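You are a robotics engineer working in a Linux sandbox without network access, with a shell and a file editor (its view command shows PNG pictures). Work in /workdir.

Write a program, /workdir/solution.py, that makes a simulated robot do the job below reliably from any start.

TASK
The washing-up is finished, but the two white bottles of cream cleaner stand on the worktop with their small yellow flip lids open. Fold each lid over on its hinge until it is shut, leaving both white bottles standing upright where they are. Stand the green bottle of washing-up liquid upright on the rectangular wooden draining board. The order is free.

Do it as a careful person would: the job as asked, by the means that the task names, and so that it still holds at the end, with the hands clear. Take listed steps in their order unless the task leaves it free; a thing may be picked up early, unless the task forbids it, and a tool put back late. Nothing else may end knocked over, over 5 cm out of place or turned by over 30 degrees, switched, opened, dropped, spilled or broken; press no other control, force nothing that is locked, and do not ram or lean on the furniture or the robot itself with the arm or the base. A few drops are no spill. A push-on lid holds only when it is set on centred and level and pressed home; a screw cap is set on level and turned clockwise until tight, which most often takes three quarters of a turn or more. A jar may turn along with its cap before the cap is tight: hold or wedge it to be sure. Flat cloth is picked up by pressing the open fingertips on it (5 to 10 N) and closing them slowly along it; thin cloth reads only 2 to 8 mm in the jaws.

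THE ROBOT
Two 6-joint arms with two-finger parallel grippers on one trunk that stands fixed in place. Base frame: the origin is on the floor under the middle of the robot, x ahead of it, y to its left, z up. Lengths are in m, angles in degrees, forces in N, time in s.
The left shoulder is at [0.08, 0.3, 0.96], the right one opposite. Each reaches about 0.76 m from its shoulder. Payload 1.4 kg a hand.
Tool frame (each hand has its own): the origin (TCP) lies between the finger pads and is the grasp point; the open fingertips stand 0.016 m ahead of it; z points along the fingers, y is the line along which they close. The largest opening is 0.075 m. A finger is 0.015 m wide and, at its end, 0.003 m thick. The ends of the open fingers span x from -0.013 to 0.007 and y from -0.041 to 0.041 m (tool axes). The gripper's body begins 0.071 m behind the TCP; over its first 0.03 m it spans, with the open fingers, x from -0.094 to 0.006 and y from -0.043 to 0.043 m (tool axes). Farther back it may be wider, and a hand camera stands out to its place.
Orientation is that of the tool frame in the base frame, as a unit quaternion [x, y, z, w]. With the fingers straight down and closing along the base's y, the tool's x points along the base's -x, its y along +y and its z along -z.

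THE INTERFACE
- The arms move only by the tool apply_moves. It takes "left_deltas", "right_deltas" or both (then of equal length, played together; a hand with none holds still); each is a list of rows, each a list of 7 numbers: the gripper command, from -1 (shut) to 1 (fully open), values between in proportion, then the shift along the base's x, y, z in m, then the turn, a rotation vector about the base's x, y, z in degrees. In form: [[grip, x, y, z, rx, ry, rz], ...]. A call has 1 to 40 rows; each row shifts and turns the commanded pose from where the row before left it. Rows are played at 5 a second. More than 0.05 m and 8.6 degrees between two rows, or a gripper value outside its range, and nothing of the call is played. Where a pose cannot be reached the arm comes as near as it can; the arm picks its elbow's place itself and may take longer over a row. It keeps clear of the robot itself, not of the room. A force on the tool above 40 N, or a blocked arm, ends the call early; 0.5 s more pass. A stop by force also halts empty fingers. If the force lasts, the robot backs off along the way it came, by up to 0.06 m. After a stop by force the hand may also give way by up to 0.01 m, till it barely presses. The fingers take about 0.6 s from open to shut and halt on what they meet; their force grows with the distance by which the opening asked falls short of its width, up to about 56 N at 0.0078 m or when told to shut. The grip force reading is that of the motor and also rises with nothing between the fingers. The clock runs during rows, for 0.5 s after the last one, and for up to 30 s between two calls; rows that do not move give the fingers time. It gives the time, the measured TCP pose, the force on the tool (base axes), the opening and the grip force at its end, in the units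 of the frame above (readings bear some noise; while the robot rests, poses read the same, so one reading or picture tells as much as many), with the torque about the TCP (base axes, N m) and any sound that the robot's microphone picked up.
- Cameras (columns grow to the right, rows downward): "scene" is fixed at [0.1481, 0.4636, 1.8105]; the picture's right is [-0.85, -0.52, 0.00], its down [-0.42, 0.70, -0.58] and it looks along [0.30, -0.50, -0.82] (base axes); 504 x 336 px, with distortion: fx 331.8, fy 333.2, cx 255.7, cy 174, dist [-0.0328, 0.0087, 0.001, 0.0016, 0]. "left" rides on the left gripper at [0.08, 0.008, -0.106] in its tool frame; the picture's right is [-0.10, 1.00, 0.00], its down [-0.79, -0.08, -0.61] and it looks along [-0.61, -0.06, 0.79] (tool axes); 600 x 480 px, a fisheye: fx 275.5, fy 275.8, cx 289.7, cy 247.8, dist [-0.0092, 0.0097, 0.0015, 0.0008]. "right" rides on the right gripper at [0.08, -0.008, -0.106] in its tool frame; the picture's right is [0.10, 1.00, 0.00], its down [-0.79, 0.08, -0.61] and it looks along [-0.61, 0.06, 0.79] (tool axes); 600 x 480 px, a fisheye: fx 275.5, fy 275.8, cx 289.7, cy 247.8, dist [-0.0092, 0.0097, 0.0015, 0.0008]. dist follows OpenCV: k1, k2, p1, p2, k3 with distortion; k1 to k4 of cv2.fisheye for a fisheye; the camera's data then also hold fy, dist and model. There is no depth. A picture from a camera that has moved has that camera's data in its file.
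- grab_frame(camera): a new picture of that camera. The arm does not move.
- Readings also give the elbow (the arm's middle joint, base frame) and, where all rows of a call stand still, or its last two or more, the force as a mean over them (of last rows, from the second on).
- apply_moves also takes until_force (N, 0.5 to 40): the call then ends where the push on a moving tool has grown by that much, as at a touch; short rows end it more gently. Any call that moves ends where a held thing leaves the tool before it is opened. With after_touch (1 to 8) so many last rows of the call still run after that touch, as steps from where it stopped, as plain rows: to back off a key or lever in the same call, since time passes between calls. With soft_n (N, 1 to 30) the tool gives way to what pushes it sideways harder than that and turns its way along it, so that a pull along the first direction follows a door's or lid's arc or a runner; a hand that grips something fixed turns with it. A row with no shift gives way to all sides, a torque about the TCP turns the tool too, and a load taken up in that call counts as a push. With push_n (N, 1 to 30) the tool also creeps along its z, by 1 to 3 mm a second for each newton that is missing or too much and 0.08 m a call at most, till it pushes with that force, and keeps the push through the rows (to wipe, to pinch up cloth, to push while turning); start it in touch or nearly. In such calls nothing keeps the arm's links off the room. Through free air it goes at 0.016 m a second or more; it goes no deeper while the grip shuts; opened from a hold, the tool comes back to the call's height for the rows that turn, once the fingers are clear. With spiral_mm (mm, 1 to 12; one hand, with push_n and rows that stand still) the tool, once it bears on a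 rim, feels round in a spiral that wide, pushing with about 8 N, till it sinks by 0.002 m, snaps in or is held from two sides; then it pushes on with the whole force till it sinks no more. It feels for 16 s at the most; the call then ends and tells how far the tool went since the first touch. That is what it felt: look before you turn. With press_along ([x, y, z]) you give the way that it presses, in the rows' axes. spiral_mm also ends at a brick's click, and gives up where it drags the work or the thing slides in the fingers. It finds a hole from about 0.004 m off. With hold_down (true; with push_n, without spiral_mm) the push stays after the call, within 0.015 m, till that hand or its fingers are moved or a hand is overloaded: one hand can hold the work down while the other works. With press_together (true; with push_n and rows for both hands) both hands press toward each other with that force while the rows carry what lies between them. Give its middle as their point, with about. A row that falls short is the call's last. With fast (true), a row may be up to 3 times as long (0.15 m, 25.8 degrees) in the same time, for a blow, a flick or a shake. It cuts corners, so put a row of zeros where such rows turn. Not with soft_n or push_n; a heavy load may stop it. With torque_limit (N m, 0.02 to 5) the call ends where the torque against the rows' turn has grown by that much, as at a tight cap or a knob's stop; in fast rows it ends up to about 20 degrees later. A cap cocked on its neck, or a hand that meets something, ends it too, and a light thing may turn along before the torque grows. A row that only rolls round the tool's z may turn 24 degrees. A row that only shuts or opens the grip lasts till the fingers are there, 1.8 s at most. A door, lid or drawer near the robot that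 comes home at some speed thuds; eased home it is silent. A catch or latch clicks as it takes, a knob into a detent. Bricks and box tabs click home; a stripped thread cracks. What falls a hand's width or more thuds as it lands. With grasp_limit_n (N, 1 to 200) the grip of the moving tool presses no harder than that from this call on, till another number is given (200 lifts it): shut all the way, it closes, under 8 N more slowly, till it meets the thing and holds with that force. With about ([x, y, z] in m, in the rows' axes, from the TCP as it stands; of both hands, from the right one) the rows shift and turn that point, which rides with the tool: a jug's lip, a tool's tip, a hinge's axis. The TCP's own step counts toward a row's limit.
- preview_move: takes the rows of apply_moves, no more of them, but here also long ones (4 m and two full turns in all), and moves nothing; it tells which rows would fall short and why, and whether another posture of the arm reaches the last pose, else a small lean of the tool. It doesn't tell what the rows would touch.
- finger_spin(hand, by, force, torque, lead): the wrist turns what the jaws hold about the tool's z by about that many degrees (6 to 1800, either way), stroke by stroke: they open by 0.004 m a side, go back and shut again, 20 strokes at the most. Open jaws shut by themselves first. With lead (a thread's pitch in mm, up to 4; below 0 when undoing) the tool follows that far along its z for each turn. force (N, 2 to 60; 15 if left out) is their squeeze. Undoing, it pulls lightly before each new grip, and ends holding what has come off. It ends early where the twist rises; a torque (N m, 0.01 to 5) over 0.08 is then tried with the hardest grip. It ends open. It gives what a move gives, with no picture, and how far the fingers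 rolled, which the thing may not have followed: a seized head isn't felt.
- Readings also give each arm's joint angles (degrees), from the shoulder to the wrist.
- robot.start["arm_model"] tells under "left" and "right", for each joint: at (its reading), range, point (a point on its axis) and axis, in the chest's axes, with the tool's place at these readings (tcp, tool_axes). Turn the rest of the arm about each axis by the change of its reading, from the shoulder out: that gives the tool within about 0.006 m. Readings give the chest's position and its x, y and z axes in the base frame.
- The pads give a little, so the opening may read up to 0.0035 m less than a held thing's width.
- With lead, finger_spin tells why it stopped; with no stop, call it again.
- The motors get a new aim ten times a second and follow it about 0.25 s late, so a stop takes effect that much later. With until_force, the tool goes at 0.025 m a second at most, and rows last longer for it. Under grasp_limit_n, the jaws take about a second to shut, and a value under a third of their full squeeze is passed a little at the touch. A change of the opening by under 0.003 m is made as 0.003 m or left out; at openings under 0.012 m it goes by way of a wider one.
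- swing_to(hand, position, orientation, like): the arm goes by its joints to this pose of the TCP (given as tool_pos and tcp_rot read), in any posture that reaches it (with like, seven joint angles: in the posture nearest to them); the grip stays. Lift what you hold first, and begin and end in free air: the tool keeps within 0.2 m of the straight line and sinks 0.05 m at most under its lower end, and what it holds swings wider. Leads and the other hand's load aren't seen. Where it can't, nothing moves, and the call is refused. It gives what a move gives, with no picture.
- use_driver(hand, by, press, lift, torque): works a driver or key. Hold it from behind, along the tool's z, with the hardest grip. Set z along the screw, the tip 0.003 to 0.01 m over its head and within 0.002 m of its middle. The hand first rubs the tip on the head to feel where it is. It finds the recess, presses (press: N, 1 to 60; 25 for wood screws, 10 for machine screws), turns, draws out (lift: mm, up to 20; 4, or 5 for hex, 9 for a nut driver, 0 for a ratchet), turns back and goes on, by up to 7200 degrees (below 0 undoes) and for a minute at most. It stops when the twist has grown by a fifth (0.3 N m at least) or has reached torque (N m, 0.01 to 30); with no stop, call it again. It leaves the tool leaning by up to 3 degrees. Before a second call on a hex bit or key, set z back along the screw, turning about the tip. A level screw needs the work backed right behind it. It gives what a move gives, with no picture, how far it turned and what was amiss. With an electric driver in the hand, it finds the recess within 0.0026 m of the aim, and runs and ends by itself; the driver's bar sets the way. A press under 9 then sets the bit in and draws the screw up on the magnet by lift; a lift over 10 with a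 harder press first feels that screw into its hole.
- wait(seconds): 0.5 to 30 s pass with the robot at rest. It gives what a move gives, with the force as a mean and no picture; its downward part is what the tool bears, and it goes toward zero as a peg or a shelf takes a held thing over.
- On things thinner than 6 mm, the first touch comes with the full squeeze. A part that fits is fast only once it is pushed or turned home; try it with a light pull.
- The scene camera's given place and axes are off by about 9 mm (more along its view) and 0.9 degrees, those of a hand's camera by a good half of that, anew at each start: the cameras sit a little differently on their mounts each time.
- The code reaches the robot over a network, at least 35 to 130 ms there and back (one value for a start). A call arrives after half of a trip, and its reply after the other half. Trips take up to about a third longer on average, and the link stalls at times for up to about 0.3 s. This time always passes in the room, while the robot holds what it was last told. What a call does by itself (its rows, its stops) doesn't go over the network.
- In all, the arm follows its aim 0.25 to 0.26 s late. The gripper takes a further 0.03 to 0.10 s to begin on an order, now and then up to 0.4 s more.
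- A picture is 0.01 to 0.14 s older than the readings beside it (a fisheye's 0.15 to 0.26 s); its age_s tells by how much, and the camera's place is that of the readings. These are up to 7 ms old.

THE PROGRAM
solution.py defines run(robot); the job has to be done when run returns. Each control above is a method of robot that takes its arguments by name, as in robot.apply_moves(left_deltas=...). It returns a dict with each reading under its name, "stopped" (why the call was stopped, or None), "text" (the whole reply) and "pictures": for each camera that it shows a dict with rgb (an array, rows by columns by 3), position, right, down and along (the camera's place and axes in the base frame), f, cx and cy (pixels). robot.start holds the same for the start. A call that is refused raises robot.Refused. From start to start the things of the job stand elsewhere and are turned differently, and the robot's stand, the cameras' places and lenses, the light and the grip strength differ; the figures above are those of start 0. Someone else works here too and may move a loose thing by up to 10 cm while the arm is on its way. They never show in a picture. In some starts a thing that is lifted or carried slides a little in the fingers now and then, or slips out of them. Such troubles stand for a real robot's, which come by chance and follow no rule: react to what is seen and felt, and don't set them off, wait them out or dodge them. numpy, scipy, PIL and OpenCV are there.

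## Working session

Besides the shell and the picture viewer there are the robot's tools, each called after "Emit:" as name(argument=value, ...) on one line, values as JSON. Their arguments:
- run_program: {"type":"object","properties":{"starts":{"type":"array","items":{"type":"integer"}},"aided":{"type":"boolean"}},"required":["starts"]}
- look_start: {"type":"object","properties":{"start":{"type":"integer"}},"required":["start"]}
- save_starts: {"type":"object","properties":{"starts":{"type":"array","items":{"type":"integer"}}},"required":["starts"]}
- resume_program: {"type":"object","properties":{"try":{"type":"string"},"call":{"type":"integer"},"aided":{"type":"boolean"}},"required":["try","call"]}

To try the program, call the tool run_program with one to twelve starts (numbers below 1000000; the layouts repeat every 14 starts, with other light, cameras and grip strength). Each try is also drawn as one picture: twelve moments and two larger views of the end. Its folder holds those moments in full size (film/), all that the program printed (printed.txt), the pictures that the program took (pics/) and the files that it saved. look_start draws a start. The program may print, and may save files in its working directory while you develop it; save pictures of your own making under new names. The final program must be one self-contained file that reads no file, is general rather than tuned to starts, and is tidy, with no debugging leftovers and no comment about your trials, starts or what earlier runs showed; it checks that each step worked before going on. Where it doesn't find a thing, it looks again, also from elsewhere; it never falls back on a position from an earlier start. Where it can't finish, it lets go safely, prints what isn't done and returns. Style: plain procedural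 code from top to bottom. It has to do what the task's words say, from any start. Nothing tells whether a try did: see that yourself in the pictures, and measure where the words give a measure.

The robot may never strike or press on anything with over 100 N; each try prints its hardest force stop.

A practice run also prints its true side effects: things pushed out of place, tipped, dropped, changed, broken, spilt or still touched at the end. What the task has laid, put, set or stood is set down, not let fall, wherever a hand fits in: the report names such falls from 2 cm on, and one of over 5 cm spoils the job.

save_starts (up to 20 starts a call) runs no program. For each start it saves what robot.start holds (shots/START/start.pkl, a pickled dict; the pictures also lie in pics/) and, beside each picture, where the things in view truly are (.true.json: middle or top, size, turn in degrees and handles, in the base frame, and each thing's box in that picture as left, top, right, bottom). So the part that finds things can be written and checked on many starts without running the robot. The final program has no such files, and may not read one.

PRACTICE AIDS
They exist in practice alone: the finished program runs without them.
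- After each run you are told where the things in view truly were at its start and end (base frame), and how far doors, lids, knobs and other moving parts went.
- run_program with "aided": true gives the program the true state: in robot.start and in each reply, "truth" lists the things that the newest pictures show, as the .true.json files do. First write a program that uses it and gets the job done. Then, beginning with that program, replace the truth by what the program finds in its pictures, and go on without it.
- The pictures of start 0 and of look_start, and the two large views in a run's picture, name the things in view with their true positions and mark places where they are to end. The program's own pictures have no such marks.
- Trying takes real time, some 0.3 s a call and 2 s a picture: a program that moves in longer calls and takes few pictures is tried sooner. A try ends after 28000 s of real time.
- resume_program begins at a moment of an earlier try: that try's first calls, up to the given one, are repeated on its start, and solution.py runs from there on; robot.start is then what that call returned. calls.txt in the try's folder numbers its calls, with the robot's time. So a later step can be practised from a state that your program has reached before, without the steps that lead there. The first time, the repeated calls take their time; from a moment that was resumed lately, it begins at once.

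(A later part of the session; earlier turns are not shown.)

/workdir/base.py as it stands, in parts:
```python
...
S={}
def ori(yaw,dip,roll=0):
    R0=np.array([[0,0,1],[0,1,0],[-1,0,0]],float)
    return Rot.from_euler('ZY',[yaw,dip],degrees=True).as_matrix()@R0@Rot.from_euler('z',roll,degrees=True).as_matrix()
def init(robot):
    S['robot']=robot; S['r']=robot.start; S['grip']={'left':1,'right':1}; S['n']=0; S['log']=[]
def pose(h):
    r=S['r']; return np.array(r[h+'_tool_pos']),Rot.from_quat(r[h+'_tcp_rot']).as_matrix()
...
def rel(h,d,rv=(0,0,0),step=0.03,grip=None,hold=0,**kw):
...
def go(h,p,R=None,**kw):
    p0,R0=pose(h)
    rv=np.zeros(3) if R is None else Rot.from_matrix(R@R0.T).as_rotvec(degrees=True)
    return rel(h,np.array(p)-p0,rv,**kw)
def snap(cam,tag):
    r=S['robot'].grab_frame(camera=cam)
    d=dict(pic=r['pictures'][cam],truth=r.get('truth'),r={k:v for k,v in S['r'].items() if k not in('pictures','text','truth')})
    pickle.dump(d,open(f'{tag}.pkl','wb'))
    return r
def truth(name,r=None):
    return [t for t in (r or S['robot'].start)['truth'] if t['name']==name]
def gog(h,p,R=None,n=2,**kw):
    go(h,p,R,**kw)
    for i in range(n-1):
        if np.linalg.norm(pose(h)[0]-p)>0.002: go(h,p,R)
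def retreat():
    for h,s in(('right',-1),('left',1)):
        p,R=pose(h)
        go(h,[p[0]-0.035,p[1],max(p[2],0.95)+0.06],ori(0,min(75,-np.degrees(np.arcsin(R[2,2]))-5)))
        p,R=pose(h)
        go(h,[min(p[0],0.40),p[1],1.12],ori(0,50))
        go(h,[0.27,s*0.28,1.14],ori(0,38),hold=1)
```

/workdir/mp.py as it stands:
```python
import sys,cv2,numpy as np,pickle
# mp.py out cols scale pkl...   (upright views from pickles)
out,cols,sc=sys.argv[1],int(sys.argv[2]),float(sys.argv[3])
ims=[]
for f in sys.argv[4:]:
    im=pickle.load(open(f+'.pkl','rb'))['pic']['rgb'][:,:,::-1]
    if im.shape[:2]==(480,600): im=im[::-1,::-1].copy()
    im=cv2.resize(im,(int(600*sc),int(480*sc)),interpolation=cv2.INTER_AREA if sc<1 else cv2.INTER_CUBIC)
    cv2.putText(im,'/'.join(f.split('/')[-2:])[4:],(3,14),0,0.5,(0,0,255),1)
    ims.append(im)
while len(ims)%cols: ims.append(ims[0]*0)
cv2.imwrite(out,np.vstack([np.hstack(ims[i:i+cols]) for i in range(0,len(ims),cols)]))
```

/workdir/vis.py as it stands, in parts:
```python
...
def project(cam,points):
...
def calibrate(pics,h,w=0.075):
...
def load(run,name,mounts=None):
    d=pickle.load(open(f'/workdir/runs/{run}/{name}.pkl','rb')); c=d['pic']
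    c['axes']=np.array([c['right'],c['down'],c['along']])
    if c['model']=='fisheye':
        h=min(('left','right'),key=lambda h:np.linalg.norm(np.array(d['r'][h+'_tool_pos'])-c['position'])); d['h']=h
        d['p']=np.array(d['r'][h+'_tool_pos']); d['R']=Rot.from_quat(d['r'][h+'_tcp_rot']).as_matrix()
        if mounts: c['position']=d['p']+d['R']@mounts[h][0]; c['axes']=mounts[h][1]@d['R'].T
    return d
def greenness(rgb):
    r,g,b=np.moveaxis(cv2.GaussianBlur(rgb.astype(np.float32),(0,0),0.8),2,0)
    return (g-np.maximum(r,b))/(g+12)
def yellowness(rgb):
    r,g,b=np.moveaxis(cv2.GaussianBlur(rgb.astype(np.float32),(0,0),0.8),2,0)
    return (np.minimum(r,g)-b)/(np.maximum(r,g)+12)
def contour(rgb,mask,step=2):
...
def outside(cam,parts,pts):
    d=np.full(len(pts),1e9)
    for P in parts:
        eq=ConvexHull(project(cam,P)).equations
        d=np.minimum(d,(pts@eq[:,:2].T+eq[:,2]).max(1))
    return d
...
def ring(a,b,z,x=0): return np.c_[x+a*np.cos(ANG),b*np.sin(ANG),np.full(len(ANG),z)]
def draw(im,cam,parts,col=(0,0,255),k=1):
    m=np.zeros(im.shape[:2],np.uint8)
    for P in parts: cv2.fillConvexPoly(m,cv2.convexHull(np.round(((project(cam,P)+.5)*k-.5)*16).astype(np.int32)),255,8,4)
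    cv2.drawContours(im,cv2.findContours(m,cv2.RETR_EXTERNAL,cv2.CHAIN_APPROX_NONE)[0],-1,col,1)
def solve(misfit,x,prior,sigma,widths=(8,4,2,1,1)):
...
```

View /workdir/tmp/a.png

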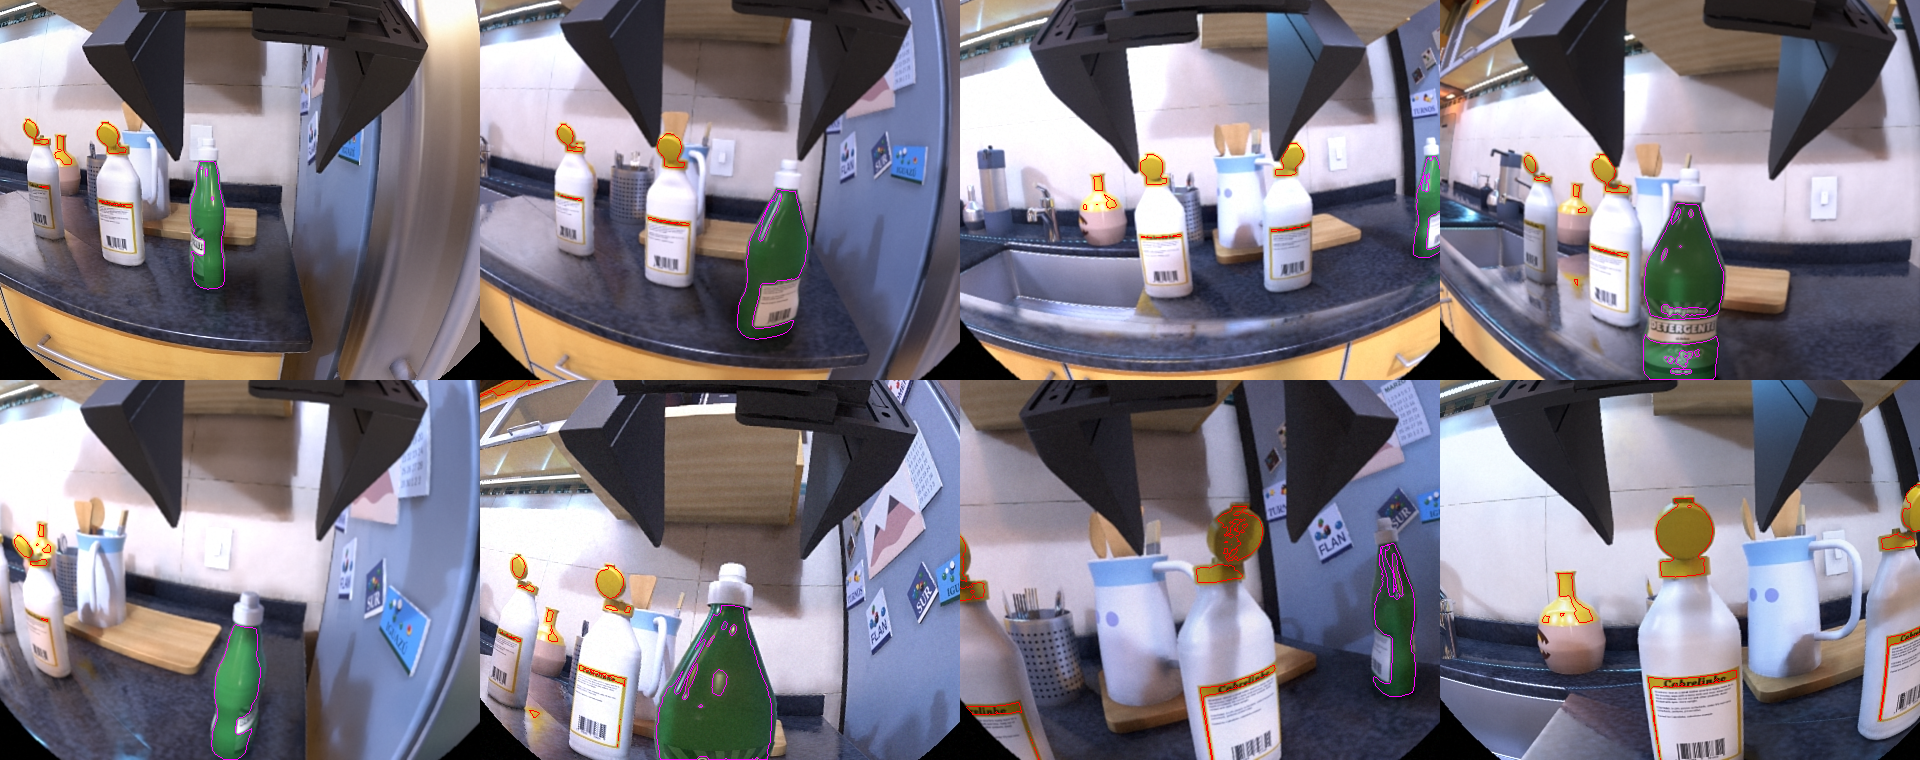

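```bash
cd /workdir && cat > shapefit.py <<'EOF'
from vis import *
import glob,sys
M=pickle.load(open('mounts.pkl','rb'))
GZ=np.array([0,0.003,0.01,0.03,0.05,0.065,0.08,0.10,0.115,0.13,0.15,0.17,0.185,0.197])
GA=np.array([.032,.036,.038,.038,.034,.032,.034,.039,.039,.036,.028,.019,.014,.013])
GB=np.array([.02,.023,.024,.024,.021,.020,.021,.024,.025,.024,.020,.016,.013,.013])
s0=np.r_[0.0185,0.193,0.205,0.0185,0.02,-0.001,0.009,0.197,GA,GB]
def Rz(d): return Rot.from_euler('z',d,degrees=True).as_matrix()
def cap(s,ang=120):
    rc,z0,z1,rl,al,t0,t1=s[:7]
    R=Rot.from_euler('y',-ang,degrees=True).as_matrix(); piv=np.array([-0.02,0,0.207])
    lid=np.vstack([ring(rl,rl,t0,al),ring(rl,rl,t1,al)])@R.T+piv
    return [np.vstack([ring(rc,rc,z0),ring(rc,rc,z1)]),lid]
def green(s):
    n=len(GZ); z=GZ.copy(); z[-1]=s[7]; r=[ring(s[8+i],s[8+n+i],z[i]) for i in range(n)]
    return [np.vstack(r[i:i+2]) for i in range(n-1)]
def moved(c,x): return dict(c,position=c['position']+x[:3],axes=c['axes']@Rot.from_rotvec(x[3:]).as_matrix().T)
def scene(v,s):
    return [P+w for w in v['W'] for P in cap(s)],[P@Rz(v['yaw']).T+v['G'] for P in green(s)]
def misfit(v,s,x):
    c=moved(v['c'],x); a,b=scene(v,s)
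    return np.r_[outside(c,a,v['py']),outside(c,b,v['pg'])]
if __name__=='__main__':
  views=[]
  for run in sorted(M):
    if not run.startswith('004'): continue
    import json
    T=json.load(open(f'shots/{run[9:]}/pics/000_scene.true.json'))['things']
    g=[t for t in T if t['name']=='washing-up liquid'][0]
    for n in ['homeR','g0','g1','b0','homeL','w1a','w1b','w0a','w0b']:
        d=load(run,n,M[run]); c=d['pic']
        v=dict(run=run,n=n,c=c,d=d,W=[np.r_[t['centre'][:2],0.9] for t in T if t['name']=='cream cleaner'],G=np.r_[g['centre'][:2],0.9],yaw=g['yaw'])
        my=yellowness(c['rgb'])>0.33; mg=greenness(c['rgb'])>0.15
        a,b=scene(v,s0); t=np.zeros((2,480,600),np.uint8)
        for k,ps in enumerate((a,b)):
            for P in ps: cv2.fillConvexPoly(t[k],cv2.convexHull(project(c,P).astype(np.int32)),1)
        sc=0
        for k,m in enumerate((my,mg)):
            if t[k].sum()>50: sc=sc+cv2.matchTemplate(cv2.copyMakeBorder(m.astype(np.float32),60,60,60,60,0),t[k].astype(np.float32),cv2.TM_CCORR)/t[k].sum()
        j,i=np.unravel_index(np.argmax(sc),sc.shape); du,dv=i-60,j-60
        v['x']=np.r_[0,0,0,(dv*c['axes'][0]-du*c['axes'][1])/275]
        for k,(m,key) in enumerate(((my,'py'),(mg,'pg'))):
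            pts=contour(c['rgb'],cv2.morphologyEx(m.astype(np.uint8),cv2.MORPH_OPEN,np.ones((3,3),np.uint8)),2+k*2) if m.sum()>100 else np.zeros((0,2))
            v[key]=pts[np.abs(outside(moved(c,v['x']),(a,b)[k],pts))<15] if len(pts) else pts
        views.append(v)
  s=s0.copy(); SG=np.array([.02,.02,.02,.06,.06,.06])
  for it in range(4):
    H=np.eye(len(s))/0.004**2; g=(s0-s)/0.004**2; tot=[]
    for v in views:
        v['x'],r=solve(lambda x:misfit(v,s,x),v['x'],0,SG,(8,4,2,1) if it==0 else (2,1))
        v['q']=np.mean(np.abs(r)<1.5); tot.append(r)
        if it==3 or v['q']<0.3: continue
        Jx=np.array([(misfit(v,s,v['x']+d)-r)/1e-4 for d in np.eye(6)*1e-4]).T
        Js=np.array([(misfit(v,s+d,v['x'])-r)/1e-4 for d in np.eye(len(s))*1e-4]).T
        w=1/(1+(r/(2 if it==0 else 1))**2)**2
        A=np.linalg.inv(Jx.T@(w[:,None]*Jx)+np.diag(1/SG**2)*9); B=Js.T@(w[:,None]*Jx)
        H+=Js.T@(w[:,None]*Js)-B@A@B.T; g+=-Js.T@(w*r)+B@A@(Jx.T@(w*r))
    if it<3: s=s+np.linalg.solve(H,g)
    print(it,np.median(np.abs(np.concatenate(tot))),s[:8]); sys.stdout.flush()
  print(s[8:22]);print(s[22:])
  pickle.dump((s,[{k:v[k] for k in('run','n','x','q','W','G','yaw')} for v in views]),open('shape.pkl','wb'))
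EOF
time python3 shapefit.py
```

```text
0 0.9496595690607421 [ 0.019   0.1918  0.2047  0.0189  0.0197 -0.0015  0.0081  0.1963]
1 0.6663819169448573 [ 0.0191  0.1914  0.2045  0.0191  0.0195 -0.0017  0.0078  0.1962]
2 0.6036752401955567 [ 0.0191  0.1911  0.2044  0.0191  0.0194 -0.0018  0.0076  0.1963]
3 0.5605583091876127 [ 0.0191  0.1911  0.2044  0.0191  0.0194 -0.0018  0.0076  0.1963]
[0.0317 0.0382 0.0393 0.0396 0.0373 0.0349 0.0344 0.0392 0.0396 0.0377 0.029  0.0199 0.0133 0.0114]
[0.0194 0.0244 0.0232 0.025  0.0213 0.0182 0.0215 0.0249 0.0246 0.024  0.0188 0.0162 0.0129 0.0122]
real	0m50.720s
user	0m50.068s
sys	0m0.836s
```

```bash
cd /workdir && cat > t2.py <<'EOF'
from shapefit import *
s,V=pickle.load(open('shape.pkl','rb'))
out=[]
tab={}
for v in V:
    d=load(v['run'],v['n'],M[v['run']]); c=d['pic']; x=v['x']
    Rm=Rot.from_rotvec(x[3:]).as_matrix()
    tcp=c['position']+x[:3]+Rm@(d['p']-c['position'])
    tab.setdefault(v['run'],{})[v['n']]=np.r_[(tcp-d['p'])*1000,np.degrees(x[3:])]
    if (v['run'][9:],v['n']) in [('1','g1'),('3','g0'),('7','g1'),('4','w0b'),('11','w1b'),('12','g0')]:
        im=cv2.resize(c['rgb'][:,:,::-1],None,fx=2,fy=2,interpolation=cv2.INTER_CUBIC); a,b=scene(v,s); draw(im,moved(c,x),a+b,k=2)
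        out.append(im[::-1,::-1][340:940,330:930])
for run,t in tab.items():
    print(run[9:].rjust(2),' | '.join(n+' %3.0f %3.0f %3.0f r %4.1f %4.1f %4.1f'%tuple(t[n]) for n in('homeR','g0','g1','homeL','w1b')))
cv2.imwrite('tmp/a.png',np.vstack([np.hstack(out[:3]),np.hstack(out[3:])]))
EOF
python3 t2.py
```

```text
 1 homeR  -9  -1   5 r  2.5 -2.9 -2.9 | g0  -7   1   9 r  2.5 -1.4 -2.6 | g1  -8   4  12 r  3.1 -0.9 -1.5 | homeL -13  -2  27 r -1.1 -4.9  0.3 | w1b -16  -3  18 r -1.7 -6.2 -0.2
10 homeR   5  -0  -7 r  0.2 -0.2  2.5 | g0   3   0  -5 r -0.1 -0.1  2.1 | g1   1   2   1 r -1.3  0.9  1.4 | homeL   1  -1  -8 r  0.1  2.3  0.3 | w1b   2   1 -11 r  1.0  2.0 -0.1
11 homeR  -2   0  -4 r -0.3  0.2  2.3 | g0  -1  -4   1 r -1.1  1.0  2.2 | g1  -1  -3  -2 r -2.0  0.3  1.7 | homeL  -5  -2  12 r -0.3 -0.9  0.9 | w1b  -6   2   6 r -0.2 -2.3  0.4
12 homeR  -7   3  -1 r -0.2 -3.4  2.1 | g0  -7   2   2 r -1.1 -3.3  1.7 | g1  -6   2  11 r -1.7 -0.3  1.5 | homeL   7  -0  -7 r -0.3  1.9 -0.6 | w1b   2   2  -9 r  1.4  1.1 -0.5
13 homeR  -6   2  -2 r  0.8 -3.4  0.6 | g0  -6   1   5 r  0.8 -2.6  0.7 | g1  -7   1   9 r  0.2 -1.1  0.7 | homeL  -7   2  -7 r  3.6  0.2 -0.3 | w1b   1   1  -5 r  4.6  0.4 -1.0
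 3 homeR  -6  -1  -5 r -1.4  0.2  0.8 | g0  -6  -0  -8 r -1.5 -1.3  0.5 | g1  -1   2  -4 r -1.8  0.9  0.4 | homeL   0  -0  16 r -1.8 -2.8  0.1 | w1b  -7  -2   7 r -4.8 -2.4 -0.1
 4 homeR  -3   1  -5 r  1.9  1.2 -1.7 | g0  -0   1  -2 r  1.6  2.5 -1.4 | g1   1   1  -5 r  1.9  2.7 -0.8 | homeL   1   1 -14 r  1.2  3.5 -1.1 | w1b   4   2 -17 r  2.8  3.3 -1.5
 6 homeR -10  -3 -10 r -0.1 -1.3 -2.6 | g0  -7  -1  -8 r  0.7 -0.7 -2.0 | g1  -4   0   2 r -0.1  2.6 -2.2 | homeL   0   1 -12 r -0.7  2.2 -0.6 | w1b   1   3 -12 r  1.4  2.3 -1.0
 7 homeR  -4   1   5 r  2.4 -2.9 -2.6 | g0  -7   1   7 r  2.5 -1.2 -2.4 | g1  -9   0   9 r  2.7 -0.4 -1.4 | homeL  -1   1  -3 r -5.2  0.6  3.3 | w1b   0  -2  -3 r -1.4  1.4  0.2
 8 homeR  -2   1  -4 r -0.7 -1.4  2.1 | g0  -4   1  -6 r -0.9 -2.8  1.8 | g1  -3   2   3 r -2.1 -1.1  1.5 | homeL  -1   2 -12 r -0.5  2.0  0.3 | w1b   3   1 -13 r -0.8  2.0 -0.5
```

View /workdir/tmp/a.png

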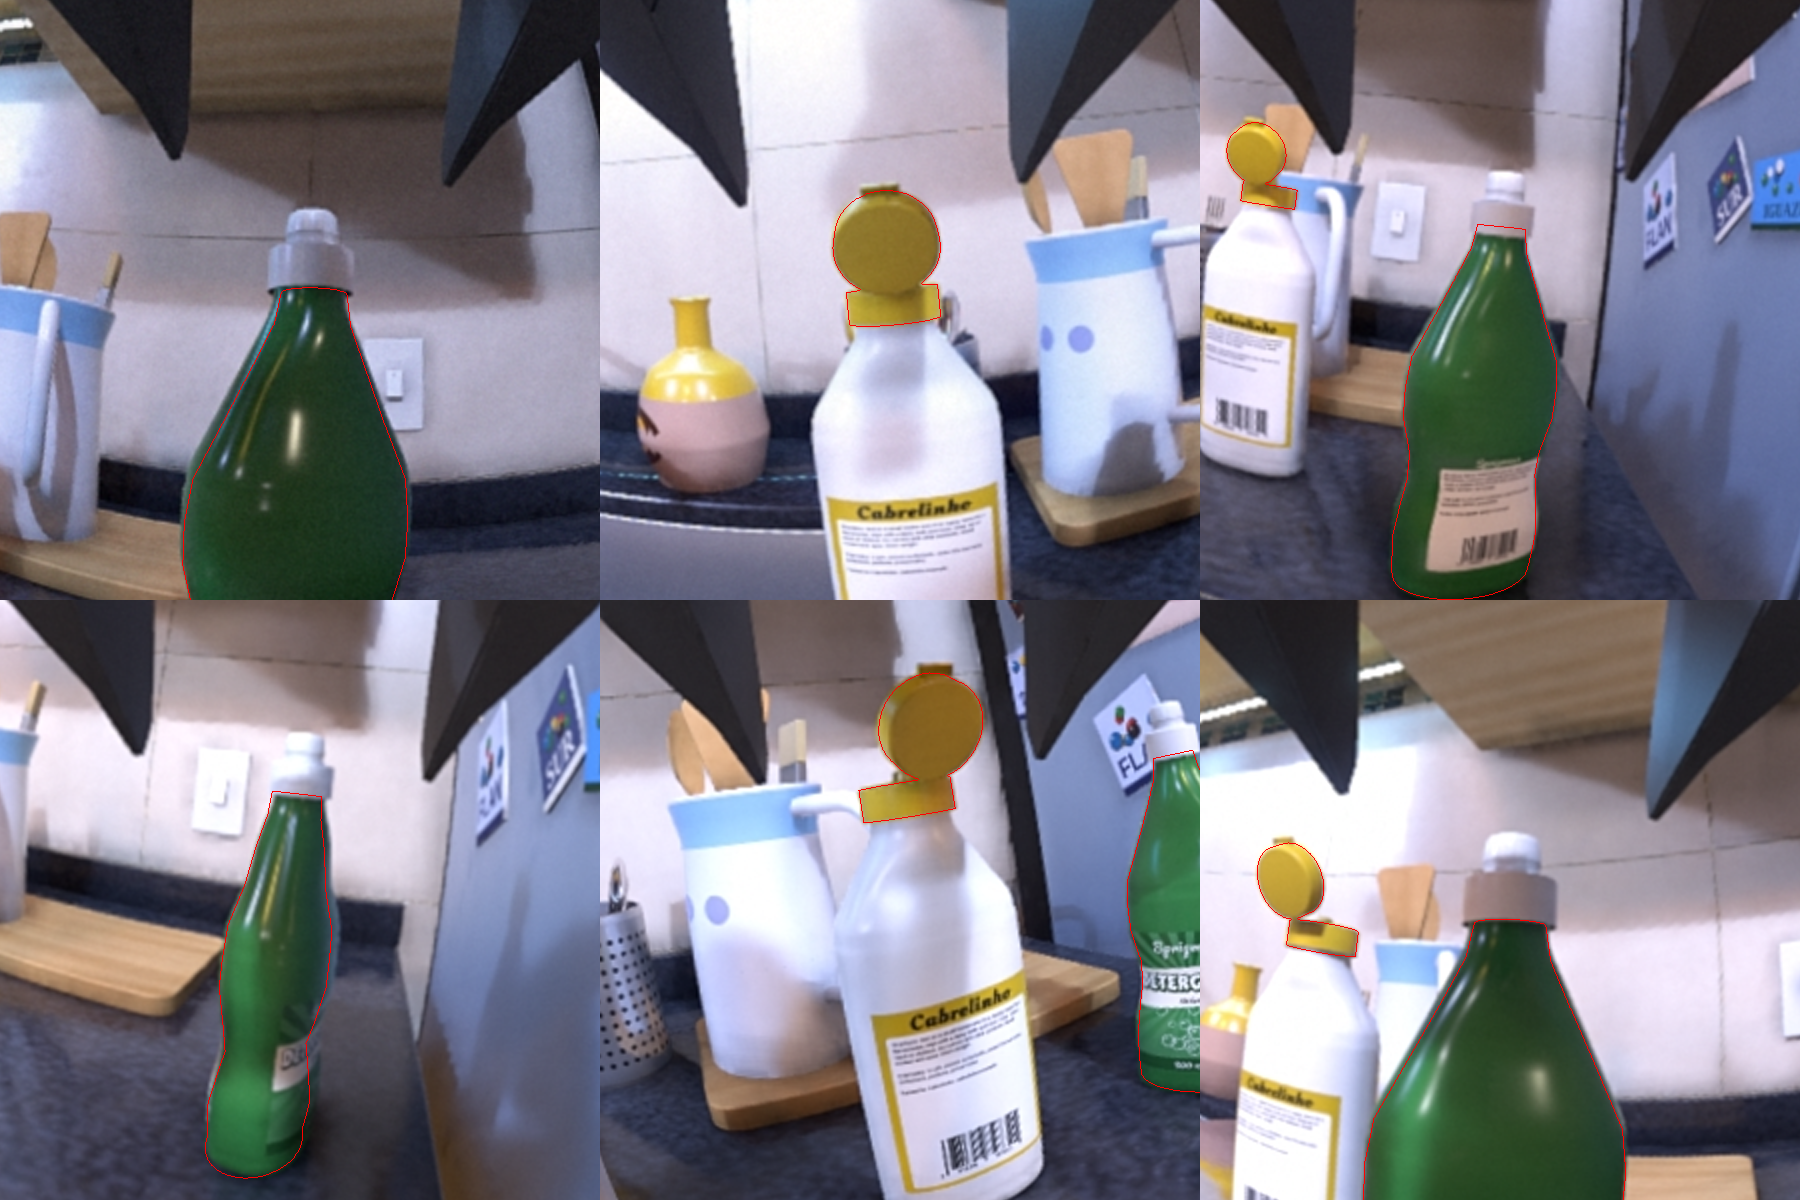

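```bash
cd /workdir
cat > e4.py <<'EOF'
def capm(x):
    R=Rot.from_euler('y',-x[3],degrees=True).as_matrix(); piv=np.array([-0.02,0,0.002])
    lid=np.vstack([ring(.0191,.0191,-.0018,.0194),ring(.0191,.0191,.0076,.0194)])@R.T+piv
    return [np.vstack([ring(.0191,.0191,-.0139),ring(.0191,.0191,-.0006)])+x[:3],lid+x[:3]]
def look(h,mount,tag):
    c=snap(h,tag)['pictures'][h]; p,R=pose(h)
    return dict(c,position=p+R@mount[0],axes=mount[1]@R.T)
def findcap(c,guess):
    m=(yellowness(c['rgb'])>0.33).astype(np.uint8); x=np.r_[guess,120.]
    t=np.zeros(m.shape,np.uint8)
    for P in capm(x): cv2.fillConvexPoly(t,cv2.convexHull(project(c,P).astype(np.int32)),1)
    t=t*2.0-cv2.dilate(t,np.ones((11,11)))
    sc=cv2.matchTemplate(cv2.copyMakeBorder(m.astype(np.float32),80,80,80,80,0),t.astype(np.float32),cv2.TM_CCORR)
    j,i=np.unravel_index(np.argmax(sc),sc.shape)
    x[:3]+=((i-80)*c['axes'][0]+(j-80)*c['axes'][1])/275*np.linalg.norm(guess-c['position'])
    pts=contour(c['rgb'],m,1); pts=pts[np.abs(outside(c,capm(x),pts))<12]
    x,r=solve(lambda x:outside(c,capm(x),pts),x,x.copy(),[.03,.03,.03,4])
    print('cap',x,np.mean(np.abs(r)<1.5))
    return x[:3]
def state(h,tag,C):
    r=S['r']; p,R=pose(h); T=r['truth']
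    lid=[t for t in T if t['name']=='cream cleaner flip lid'][0]; b=max([t for t in T if t['name']=='cream cleaner'],key=lambda t:t['centre'][1])
    print(tag,np.round((p+R@[0.007,0,0.016]-C)*1000,1),'F',r[h+'_wrist_force'],'lid',lid['now'],lid['pivot'],'tilt',b['tilt'],r['stopped'] or '',[v for k,v in r.items() if 'sound' in k] or '')
def run(robot):
    init(robot)
    W=max([np.array(t['centre']) for t in truth('cream cleaner')],key=lambda c:c[1]); C=np.r_[W[:2],1.105]
    retreat(); h='left'
    mount=calibrate([snap(h,'home')['pictures'][h]],h)
    R=ori(-10,25)
    go(h,C+[-0.10,0.01,0.045],R,hold=1); C=findcap(look(h,mount,'a'),C)
    tip=R@[0.007,0,0.016]
    gog(h,C+[-0.075,0,0.02]-tip,R,hold=1); C=findcap(look(h,mount,'b'),C)
    rel(h,[0,0,0],grip=-0.95,hold=3)
    for i,(a,b) in enumerate([(-.06,.02),(-.05,.02),(-.042,.02),(-.034,.021),(-.026,.023),(-.018,.025),(-.01,.025),(-.002,.023),(.004,.018),(.006,.013),(.006,.008)]):
        go(h,C+[a,0,b]-tip,R,step=0.003); state(h,'fold',C)
        if i%2==0: snap(h,f'f{i}')
    for i in range(10):
        rel(h,[0,0,-0.003],hold=2); state(h,'press',C)
    snap(h,'pressed')
    rel(h,[0,0,0.05]); state(h,'up',C)
    rel(h,[-0.08,0,0],grip=1,hold=2); state(h,'back',C); snap(h,'end')
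EOF
cat base.py vis.py e4.py > solution.py
```

```text
(no output)
```

Emit:
run_program(starts=[1], aided=true)

```text
start 1: the program ran to its end; ended at 44 s after 44 calls; force stops 0; side effects: none; picture: runs/005_start1/film.png
truly, at the start (base frame, m): cream cleaner flip lid middle [0.517, 0.17, 1.122], turned to 120.0 degrees (shut 0.0, open 150.0); second cream cleaner flip lid middle [0.497, -0.03, 1.122], turned to 120.0 degrees (shut 0.0, open 150.0); washing-up liquid middle [0.498, -0.241, 1.012], turned 124.0 degrees; draining board middle [0.75, -0.09, 0.91], turned -90.0 degrees; cream cleaner middle [0.55, 0.17, 1.003], turned 90.0 degrees; end top drawer middle [0.61, -0.277, 0.735], slid to 0.0 (shut 0.0, open 0.4); cream cleaner middle [0.53, -0.03, 1.003], turned 90.0 degrees; sink cupboard right door middle [0.423, 0.198, 0.481], turned to 0.0 degrees (shut 0.0, open 100.0)
truly, at the end (base frame, m): cream cleaner flip lid middle [0.55, 0.17, 1.112], turned to 5.2 degrees (shut 0.0, open 150.0); second cream cleaner flip lid middle [0.497, -0.03, 1.122], turned to 120.0 degrees (shut 0.0, open 150.0); washing-up liquid middle [0.498, -0.241, 1.012], turned 124.0 degrees; draining board middle [0.75, -0.09, 0.91], turned -90.0 degrees; cream cleaner middle [0.55, 0.17, 1.003], turned 90.0 degrees; cream cleaner middle [0.53, -0.03, 1.003], turned 90.0 degrees; wooden spatula middle [0.702, 0.017, 1.056], turned 164.0 degrees; fork middle [0.774, 0.175, 0.992], turned 68.0 degrees; wooden spoon middle [0.755, 0.041, 1.06], turned 63.0 degrees; enamel jug middle [0.706, -0.01, 1.02], turned -148.0 degrees; pastry brush middle [0.751, -0.023, 1.05], turned -67.0 degrees; soup spoon middle [0.809, 0.207, 0.992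], turned 11.0 degrees; magnetic card middle [0.457, -0.598, 1.13], turned -180.0 degrees; cutlery drainer middle [0.81, 0.165, 0.97], turned -90.0 degrees; fork middle [0.846, 0.178, 0.992], turned -68.0 degrees; magnetic note pad middle [0.476, -0.598, 1.291], turned -180.0 degrees
truly, parts that move: cream cleaner flip lid turns from 0 (shut) to 150 (open) degrees: 120 at the start, 4.6 to 120 on the way, 5.2 at the end; second cream cleaner flip lid turns from 0 (shut) to 150 (open) degrees: 120 at the start, 120 to 120 on the way, 120 at the end; end top drawer slides from 0 (shut) to 400 (open) mm: 0 at the start, 0 to 0 on the way, 0 at the end; sink cupboard right door turns from 0 (shut) to 100 (open) degrees: 0 at the start, 0 to 0 on the way, 0 at the end
cap [  0.5559   0.174    1.0744 110.4759] 0.7634408602150538
cap [  0.5609   0.1751   1.075  112.0801] 0.7692307692307693
fold [-62.9   0.4  13.8] F [-3.5, 0.2, -1.9] lid 120.0 [0.53, 0.17, 1.107] tilt 0  
fold [-49.5   0.8  20.5] F [-3.8, 0.3, -3.3] lid 120.0 [0.53, 0.17, 1.107] tilt 0  
fold [-43.9   0.9  18.6] F [-2.9, 0.5, -2.3] lid 114.1 [0.53, 0.17, 1.107] tilt 0  
fold [-32.9  -1.7  21.6] F [-4.3, 0.6, -2.9] lid 89.8 [0.53, 0.17, 1.107] tilt 0  
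fold [-25.2   1.3  24. ] F [-4.3, 0.9, -2.7] lid 73.2 [0.53, 0.17, 1.107] tilt 0  
fold [-16.8  -0.4  27.9] F [-4.3, -0.1, -3.1] lid 52.4 [0.53, 0.17, 1.107] tilt 0  
fold [-11.   -0.7  25.5] F [-4.2, 0.4, -3.0] lid 33.1 [0.53, 0.17, 1.107] tilt 0  
fold [-3.   1.6 21.8] F [-3.5, 0.3, -2.1] lid 11.1 [0.53, 0.17, 1.107] tilt 0  
fold [ 5.6 -0.8 23.1] F [3.5, -1.6, 3.7] lid 5.3 [0.53, 0.17, 1.107] tilt 0  
fold [ 8.7 -1.3 19.6] F [-4.1, 1.3, -0.4] lid 5.2 [0.53, 0.17, 1.107] tilt 0  
fold [11.2 -1.3 19.6] F [2.7, -1.3, 3.6] lid 5.0 [0.53, 0.17, 1.107] tilt 0  
press [12.  -1.1 19.5] F [1.7, -0.9, 5.2] lid 5.0 [0.53, 0.17, 1.107] tilt 0  
press [13.8 -1.6 19.4] F [2.3, -0.2, 4.8] lid 4.9 [0.53, 0.17, 1.107] tilt 0  
press [15.4 -2.6 19.1] F [2.1, -1.1, 4.7] lid 4.9 [0.53, 0.17, 1.107] tilt 0  
press [16.8 -2.6 18.9] F [3.6, -2.4, 5.4] lid 4.8 [0.53, 0.17, 1.107] tilt 0  
press [18.4 -3.2 18.8] F [4.6, -1.2, 5.1] lid 4.8 [0.53, 0.17, 1.107] tilt 0  
press [19.6 -3.3 18.7] F [2.6, -1.2, 5.2] lid 4.7 [0.53, 0.17, 1.107] tilt 0  
press [20.8 -3.5 18.7] F [3.7, -0.7, 5.0] lid 4.7 [0.53, 0.17, 1.107] tilt 0  
press [21.6 -3.7 18.3] F [3.1, -1.2, 4.4] lid 4.8 [0.53, 0.17, 1.107] tilt 0  
press [22.7 -4.2 18.1] F [4.4, -0.4, 6.6] lid 4.6 [0.53, 0.17, 1.107] tilt 0  
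press [23.  -3.9 18.1] F [3.1, -1.1, 4.5] lid 4.7 [0.53, 0.17, 1.107] tilt 0  
up [ 5.2 -0.  20.4] F [-6.4, 0.9, -3.1] lid 5.1 [0.531, 0.17, 1.107] tilt 0  
back [-70.5   0.4  17.4] F [2.5, 0.5, 0.2] lid 5.2 [0.53, 0.17, 1.107] tilt 0
```

```bash
cd /workdir
python3 - <<'EOF'
s=open('/workdir/e4.py').read()
i=s.index("    rel(h,[0,0,0],grip=-0.95,hold=3)")
s=s[:i]+'''    rel(h,[0,0,0],grip=-0.95,hold=3)
    C=C+[0,0,0.006]
    go(h,C+[-.06,0,.02]-tip,R); go(h,C+[-.02,0,.022]-tip,R,step=0.005); gog(h,C+[0.003,0,.02]-tip,R,step=0.005); state(h,'fold',C); snap(h,'f0')
    rel(h,[0,0,-0.006],hold=2); state(h,'down',C)
    log=[dict(S['r'])]
    q=S['r'][h+'_joint angles']; P,Q,pts,axs=fkin(robot.start['arm_model'][h],q)
    p0,R0=pose(h); cmd=p0.copy()
    for i in range(16):
        Rd=Rot.from_rotvec(axs[4]*np.radians(3)); new=pts[4]+Rd.apply(cmd-pts[4])
        rel(h,new-cmd,axs[4]*3,hold=2,step=0.05); cmd=new; state(h,'press',C); log.append(dict(S['r']))
        r=S['r']; F=np.array(r[h+'_wrist_force']); T=np.array(r[h+'_ft_torque'])
        print('     q',r[h+'_joint angles'],'tau',np.round([a@(T+np.cross(pose(h)[0]-p,F)) for p,a in zip(pts,axs)],2))
        if r['stopped'] or [t for t in r['truth'] if t['name']=='cream cleaner flip lid'][0]['now']<1.5: break
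    print(r['text'][-400:])
    snap(h,'pressed')
    Rd=Rot.from_rotvec(axs[4]*np.radians(-3*(i+1)))
    for k in range(i+1):
        new=pts[4]+Rot.from_rotvec(axs[4]*np.radians(-3)).apply(cmd-pts[4]); rel(h,new-cmd,-axs[4]*3,step=0.05); cmd=new
    rel(h,[0,0,0.02]); state(h,'up',C); snap(h,'up')
    rel(h,[-0.08,0,0],grip=1,hold=2); state(h,'back',C); snap(h,'end')
def fkin(m,q):
    R=np.eye(3); t=np.array([0,0,0.96]); pts=[]; axs=[]
    for i in range(7):
        p=np.array(m['point'][i]); a=np.array(m['axis'][i])
        pts.append(R@p+t); axs.append(R@a)
        Ri=Rot.from_rotvec(a*np.radians(q[i]-m['at'][i])).as_matrix()
        t=R@(p-Ri@p)+t; R=R@Ri
    return R@np.array(m['tcp'])+t, R@np.array(m['tool_axes']).T, pts, axs
'''
open('/workdir/e5.py','w').write(s)
EOF
cat base.py vis.py e5.py > solution.py
```

```text
(no output)
```

Emit:
run_program(starts=[1], aided=true)

```text
start 1: the program ran to its end; ended at 53 s after 55 calls; force stops 0; side effects: none; picture: runs/006_start1/film.png
truly, at the start (base frame, m): cream cleaner flip lid middle [0.517, 0.17, 1.122], turned to 120.0 degrees (shut 0.0, open 150.0); second cream cleaner flip lid middle [0.497, -0.03, 1.122], turned to 120.0 degrees (shut 0.0, open 150.0); washing-up liquid middle [0.498, -0.241, 1.012], turned 124.0 degrees; draining board middle [0.75, -0.09, 0.91], turned -90.0 degrees; cream cleaner middle [0.55, 0.17, 1.003], turned 90.0 degrees; end top drawer middle [0.61, -0.277, 0.735], slid to 0.0 (shut 0.0, open 0.4); cream cleaner middle [0.53, -0.03, 1.003], turned 90.0 degrees; sink cupboard right door middle [0.423, 0.198, 0.481], turned to 0.0 degrees (shut 0.0, open 100.0)
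truly, at the end (base frame, m): cream cleaner flip lid middle [0.559, 0.17, 1.113], turned to 5.3 degrees (shut 0.0, open 150.0); second cream cleaner flip lid middle [0.497, -0.03, 1.122], turned to 120.0 degrees (shut 0.0, open 150.0); washing-up liquid middle [0.498, -0.241, 1.012], turned 124.0 degrees; draining board middle [0.75, -0.09, 0.91], turned -90.0 degrees; cream cleaner middle [0.554, 0.17, 1.003], turned 90.0 degrees; cream cleaner middle [0.53, -0.03, 1.003], turned 90.0 degrees; wooden spatula middle [0.702, 0.017, 1.056], turned 164.0 degrees; fork middle [0.774, 0.175, 0.992], turned 68.0 degrees; wooden spoon middle [0.755, 0.041, 1.06], turned 63.0 degrees; enamel jug middle [0.706, -0.01, 1.02], turned -148.0 degrees; pastry brush middle [0.751, -0.023, 1.05], turned -67.0 degrees; magnetic card middle [0.457, -0.598, 1.13], turned -180.0 degrees; soup spoon middle [0.809, 0.207, 0.992], turned 11.0 degrees; cutlery drainer middle [0.81, 0.165, 0.97], turned -90.0 degrees; magnetic note pad middle [0.476, -0.598, 1.291], turned -180.0 degrees; fork middle [0.846, 0.178, 0.992], turned -68.0 degrees
truly, parts that move: cream cleaner flip lid turns from 0 (shut) to 150 (open) degrees: 120 at the start, 5.1 to 120 on the way, 5.3 at the end; second cream cleaner flip lid turns from 0 (shut) to 150 (open) degrees: 120 at the start, 120 to 120 on the way, 120 at the end; end top drawer slides from 0 (shut) to 400 (open) mm: 0 at the start, 0 to 0 on the way, 0 at the end; sink cupboard right door turns from 0 (shut) to 100 (open) degrees: 0 at the start, 0 to 0 on the way, 0 at the end
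0.4, -0.7, 4.3] lid 5.2 [0.53, 0.17, 1.107] tilt 0  
     q [15.2, 7.4, 0.0, 85.7, 28.2, 94.9, 1.9] tau [ 0.29 -2.14  0.   -2.12 -1.07 -0.08  0.05]
press [-56.6  18.5 -45.9] F [0.6, 0.2, -0.8] lid 5.2 [0.53, 0.17, 1.107] tilt 0  
     q [15.3, 9.1, 0.0, 87.1, 38.8, 95.0, 1.9] tau [-0.15  0.31  0.    0.14 -0.08  0.07 -0.09]
press [-71.3  22.6 -55.8] F [-1.3, 0.3, 0.1] lid 5.2 [0.53, 0.17, 1.107] tilt 0  
     q [15.3, 9.1, 0.0, 87.3, 42.5, 95.0, 1.9] tau [ 0.02 -0.22  0.    0.13  0.2   0.02 -0.04]
press [-82.1  25.4 -61.8] F [-0.3, 0.9, 0.1] lid 5.2 [0.53, 0.17, 1.107] tilt 0  
     q [15.3, 9.1, 0.0, 87.3, 45.3, 95.0, 1.8] tau [-0.3  -0.08  0.    0.06  0.1   0.09 -0.18]
press [-93.6  28.3 -68.2] F [1.6, -0.9, 1.6] lid 5.2 [0.53, 0.17, 1.107] tilt 0  
     q [15.3, 9.1, 0.0, 87.4, 48.2, 94.9, 1.8] tau [ 0.18 -0.51  0.   -0.91 -0.57 -0.02  0.06]
press [-106.8   32.2  -73.8] F [-0.2, -1.2, 0.3] lid 5.2 [0.53, 0.17, 1.107] tilt 0  
     q [15.2, 9.1, 0.0, 87.4, 51.5, 94.9, 1.7] tau [ 0.48 -0.14  0.   -0.16 -0.09 -0.1   0.18]
press [-118.2   35.3  -78.6] F [2.2, -0.7, 1.0] lid 5.2 [0.53, 0.17, 1.107] tilt 0  
     q [15.3, 9.1, 0.0, 87.6, 54.0, 94.9, 1.7] tau [ 0.1  -0.26  0.   -0.82 -0.66 -0.04 -0.01]
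press [-131.6   38.5  -82.9] F [-1.5, 0.8, -0.7] lid 5.2 [0.53, 0.17, 1.107] tilt 0  
     q [15.3, 9.1, 0.0, 87.5, 57.3, 94.9, 2.0] tau [-0.13  0.11  0.    0.52  0.4   0.02 -0.08]
press [-143.8   41.5  -85.8] F [-1.6, 0.7, 0.3] lid 5.2 [0.53, 0.17, 1.107] tilt 0  
     q [15.3, 9.2, 0.0, 87.5, 60.1, 94.9, 1.9] tau [-0.07 -0.22  0.    0.24  0.38  0.   -0.09]
press [-157.7   45.5  -88.7] F [-2.0, 1.9, -1.9] lid 5.2 [0.53, 0.17, 1.107] tilt 0  
     q [15.2, 9.2, 0.0, 87.5, 63.3, 94.8, 1.9] tau [-0.45  0.46  0.    1.02  0.63  0.08 -0.3 ]
press [-170.3   48.8  -90.2] F [0.0, 0.9, 1.5] lid 5.2 [0.53, 0.17, 1.107] tilt 0  
     q [15.3, 9.1, 0.0, 87.6, 66.2, 94.8, 1.8] tau [-0.31 -0.49  0.   -0.37  0.01  0.07 -0.21]
 1.0, 0.8]
right_mean force: [0.1, 0.3, 0.7]
right_ft_torque: [-0.03, 0.04, 0.0]
right_grip_width: 0.0749
right_grasp_force: 0.1
right_joint angles: [10.7, -39.3, 0.0, 103.4, 64.0, 98.4, 6.7]
right_elbow: [-0.085, -0.3269, 1.164]
left joints allow a turn about the tool's z of: [120.0, -120.0]
chest position: [-0.0001, -0.0002, 0.9599]
chest axes: [[1.0, 0.0, 0.0], [0.0, 1.0, 0.0], [0.0, 0.0, 1.0]]
up [ 4.8  1.6 34.3] F [-3.2, 0.5, -4.4] lid 5.2 [0.509, 0.169, 1.105] tilt 6  
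back [-72.1   0.9  37.6] F [1.9, -0.6, 1.5] lid 5.3 [0.533, 0.17, 1.107] tilt 1
```

```bash
cd /workdir && head -22 runs/006_start1/printed.txt; R=runs/006_start1; python3 mp.py tmp/a.png 3 0.8 $R/f0 runs/005_start1/pressed runs/005_start1/end
```

```text
cap [  0.555    0.1741   1.0748 110.939 ] 0.786096256684492
cap [  0.5609   0.175    1.0766 113.1413] 0.7554585152838428
fold [ 3.3  1.4 21.4] F [-0.5, -1.3, 0.8] lid 23.3 [0.53, 0.17, 1.107] tilt 0  
down [ 4.4  1.  20.9] F [0.7, 0.0, 1.7] lid 22.1 [0.53, 0.17, 1.107] tilt 0  
press [-0.2  2.4 12.6] F [0.3, 0.1, 1.2] lid 5.3 [0.53, 0.17, 1.107] tilt 0  
     q [15.3, 8.7, 0.0, 87.1, 20.9, 94.9, 2.1] tau [-0.12 -0.63  0.   -0.65 -0.36  0.05  0.03]
press [-1.7  3.  11.9] F [-0.9, -0.3, -0.6] lid 5.1 [0.53, 0.17, 1.107] tilt 0  
     q [15.3, 8.7, 0.0, 86.8, 21.7, 94.9, 2.1] tau [ 0.23  0.01  0.    0.19  0.07 -0.06  0.04]
press [-5.8  4.2 11.4] F [1.0, -0.7, 2.8] lid 5.1 [0.53, 0.17, 1.107] tilt 0  
     q [15.3, 8.3, 0.0, 86.9, 22.9, 94.9, 2.0] tau [ 0.19 -1.33  0.   -1.52 -0.86 -0.03  0.03]
press [-11.5   5.5  10.7] F [0.3, -0.4, 4.2] lid 5.1 [0.53, 0.17, 1.107] tilt 0  
     q [15.3, 8.1, 0.0, 86.1, 25.2, 94.9, 2.0] tau [ 0.17 -2.1   0.   -2.03 -1.   -0.02 -0.01]
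press [-16.8   7.6  10.6] F [0.3, 0.1, 4.0] lid 5.1 [0.53, 0.17, 1.107] tilt 0  
     q [15.3, 7.7, 0.0, 85.7, 27.1, 94.9, 1.9] tau [-0.05 -2.05  0.   -1.96 -0.98  0.03 -0.03]
press [-20.7   8.7   9.9] F [0.4, -0.7, 4.3] lid 5.2 [0.53, 0.17, 1.107] tilt 0  
     q [15.2, 7.4, 0.0, 85.7, 28.2, 94.9, 1.9] tau [ 0.29 -2.14  0.   -2.12 -1.07 -0.08  0.05]
press [-56.6  18.5 -45.9] F [0.6, 0.2, -0.8] lid 5.2 [0.53, 0.17, 1.107] tilt 0  
     q [15.3, 9.1, 0.0, 87.1, 38.8, 95.0, 1.9] tau [-0.15  0.31  0.    0.14 -0.08  0.07 -0.09]
press [-71.3  22.6 -55.8] F [-1.3, 0.3, 0.1] lid 5.2 [0.53, 0.17, 1.107] tilt 0  
     q [15.3, 9.1, 0.0, 87.3, 42.5, 95.0, 1.9] tau [ 0.02 -0.22  0.    0.13  0.2   0.02 -0.04]
press [-82.1  25.4 -61.8] F [-0.3, 0.9, 0.1] lid 5.2 [0.53, 0.17, 1.107] tilt 0  
     q [15.3, 9.1, 0.0, 87.3, 45.3, 95.0, 1.8] tau [-0.3  -0.08  0.    0.06  0.1   0.09 -0.18]
```

View /workdir/tmp/a.png

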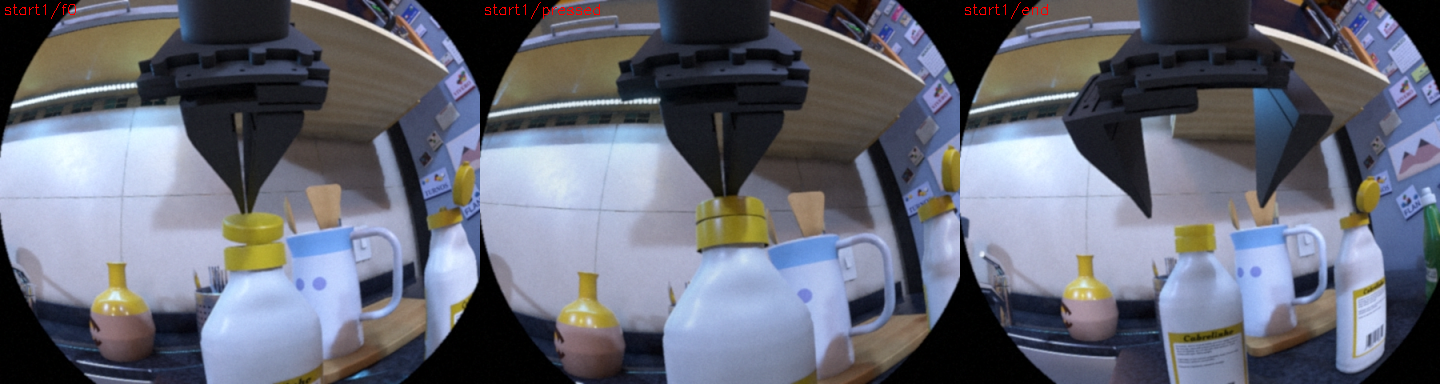

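```bash
cd /workdir
cat >> base.py <<'EOF'
def fkin(m,q):
    R=np.eye(3); t=np.array([0,0,0.96]); pts=[]; axs=[]
    for i in range(7):
        p=np.array(m['point'][i]); a=np.array(m['axis'][i])
        pts.append(R@p+t); axs.append(R@a)
        Ri=Rot.from_rotvec(a*np.radians(q[i]-m['at'][i])).as_matrix()
        t=R@(p-Ri@p)+t; R=R@Ri
    return R@np.array(m['tcp'])+t, R@np.array(m['tool_axes']).T, np.array(pts), np.array(axs)
KP=np.array([80,80,80,80,10,10,10.])
def loaded(h,q,pt,F):
    m=S['robot'].start['arm_model'][h]
    P,Q,pts,axs=fkin(m,q)
    tau=np.sum(axs*np.cross(P+Q@pt-pts,F),1)
    return fkin(m,q+np.degrees(tau/KP))[:2]
def load_step(h,q,pt,F0,F1,shift=(0,0,0),n=2,hold=0):
    rows=[]; P0,Q0=loaded(h,q,pt,np.array(F0,float))
    for i in range(1,n+1):
        P1,Q1=loaded(h,q,pt,np.array(F0)+(np.array(F1)-np.array(F0))*i/n)
        rows.append([float(v) for v in [S['grip'][h],*(P1-P0+np.array(shift)/n),*Rot.from_matrix(Q1@Q0.T).as_rotvec(degrees=True)]]); P0,Q0=P1,Q1
    S['r']=S['robot'].apply_moves(**{h+'_deltas':rows+[[S['grip'][h],0,0,0,0,0,0]]*hold})
    return S['r']
EOF
python3 - <<'EOF'
s=open('/workdir/e5.py').read()
i=s.index("    go(h,C+[-.06,0,.02]-tip,R)")
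s=s[:i]+'''    go(h,C+[-.06,0,.02]-tip,R); go(h,C+[-.02,0,.022]-tip,R,step=0.005); gog(h,C+[0.003,0,.018]-tip,R,step=0.005); state(h,'fold',C)
    go(h,C+[0.006,0,.010]-tip,R,step=0.004,hold=2); state(h,'down',C)
    q=np.array(S['r'][h+'_joint angles']); pt=np.array([0.007,0,0.016]); F=0; aim=C+[0.006,0,0]
    for i in range(16):
        p,Q=pose(h); e=(aim-p-Q@pt)*[1,1,0]*0.7
        r=load_step(h,q,pt,[0,0,-F],[0,0,-F-2],e,hold=2); F+=2; state(h,'press %d'%F,C)
        print('     dq',np.round(r[h+'_joint angles']-q,1),'e',np.round(e*1000,1),r[h+'_mean force'],[k for k in r if k not in S.setdefault('keys',set(r))])
        if r['stopped'] or [t for t in r['truth'] if t['name']=='cream cleaner flip lid'][0]['now']<1.5: break
        if np.linalg.norm(e)>0.009: break
    print(r['text'][:100],'...',r['text'][-200:])
    snap(h,'pressed')
    while F>0:
        p,Q=pose(h); e=(aim-p-Q@pt)*[1,1,0]*0.7
        load_step(h,q,pt,[0,0,-F],[0,0,-max(F-4,0)],e); F=max(F-4,0); state(h,'ease',C)
    rel(h,[0,0,0.02]); state(h,'up',C); snap(h,'up')
    rel(h,[-0.08,0,0],grip=1,hold=2); state(h,'back',C); snap(h,'end')
'''
open('/workdir/e6.py','w').write(s)
EOF
cat base.py vis.py e6.py > solution.py
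```

```text
(no output)
```

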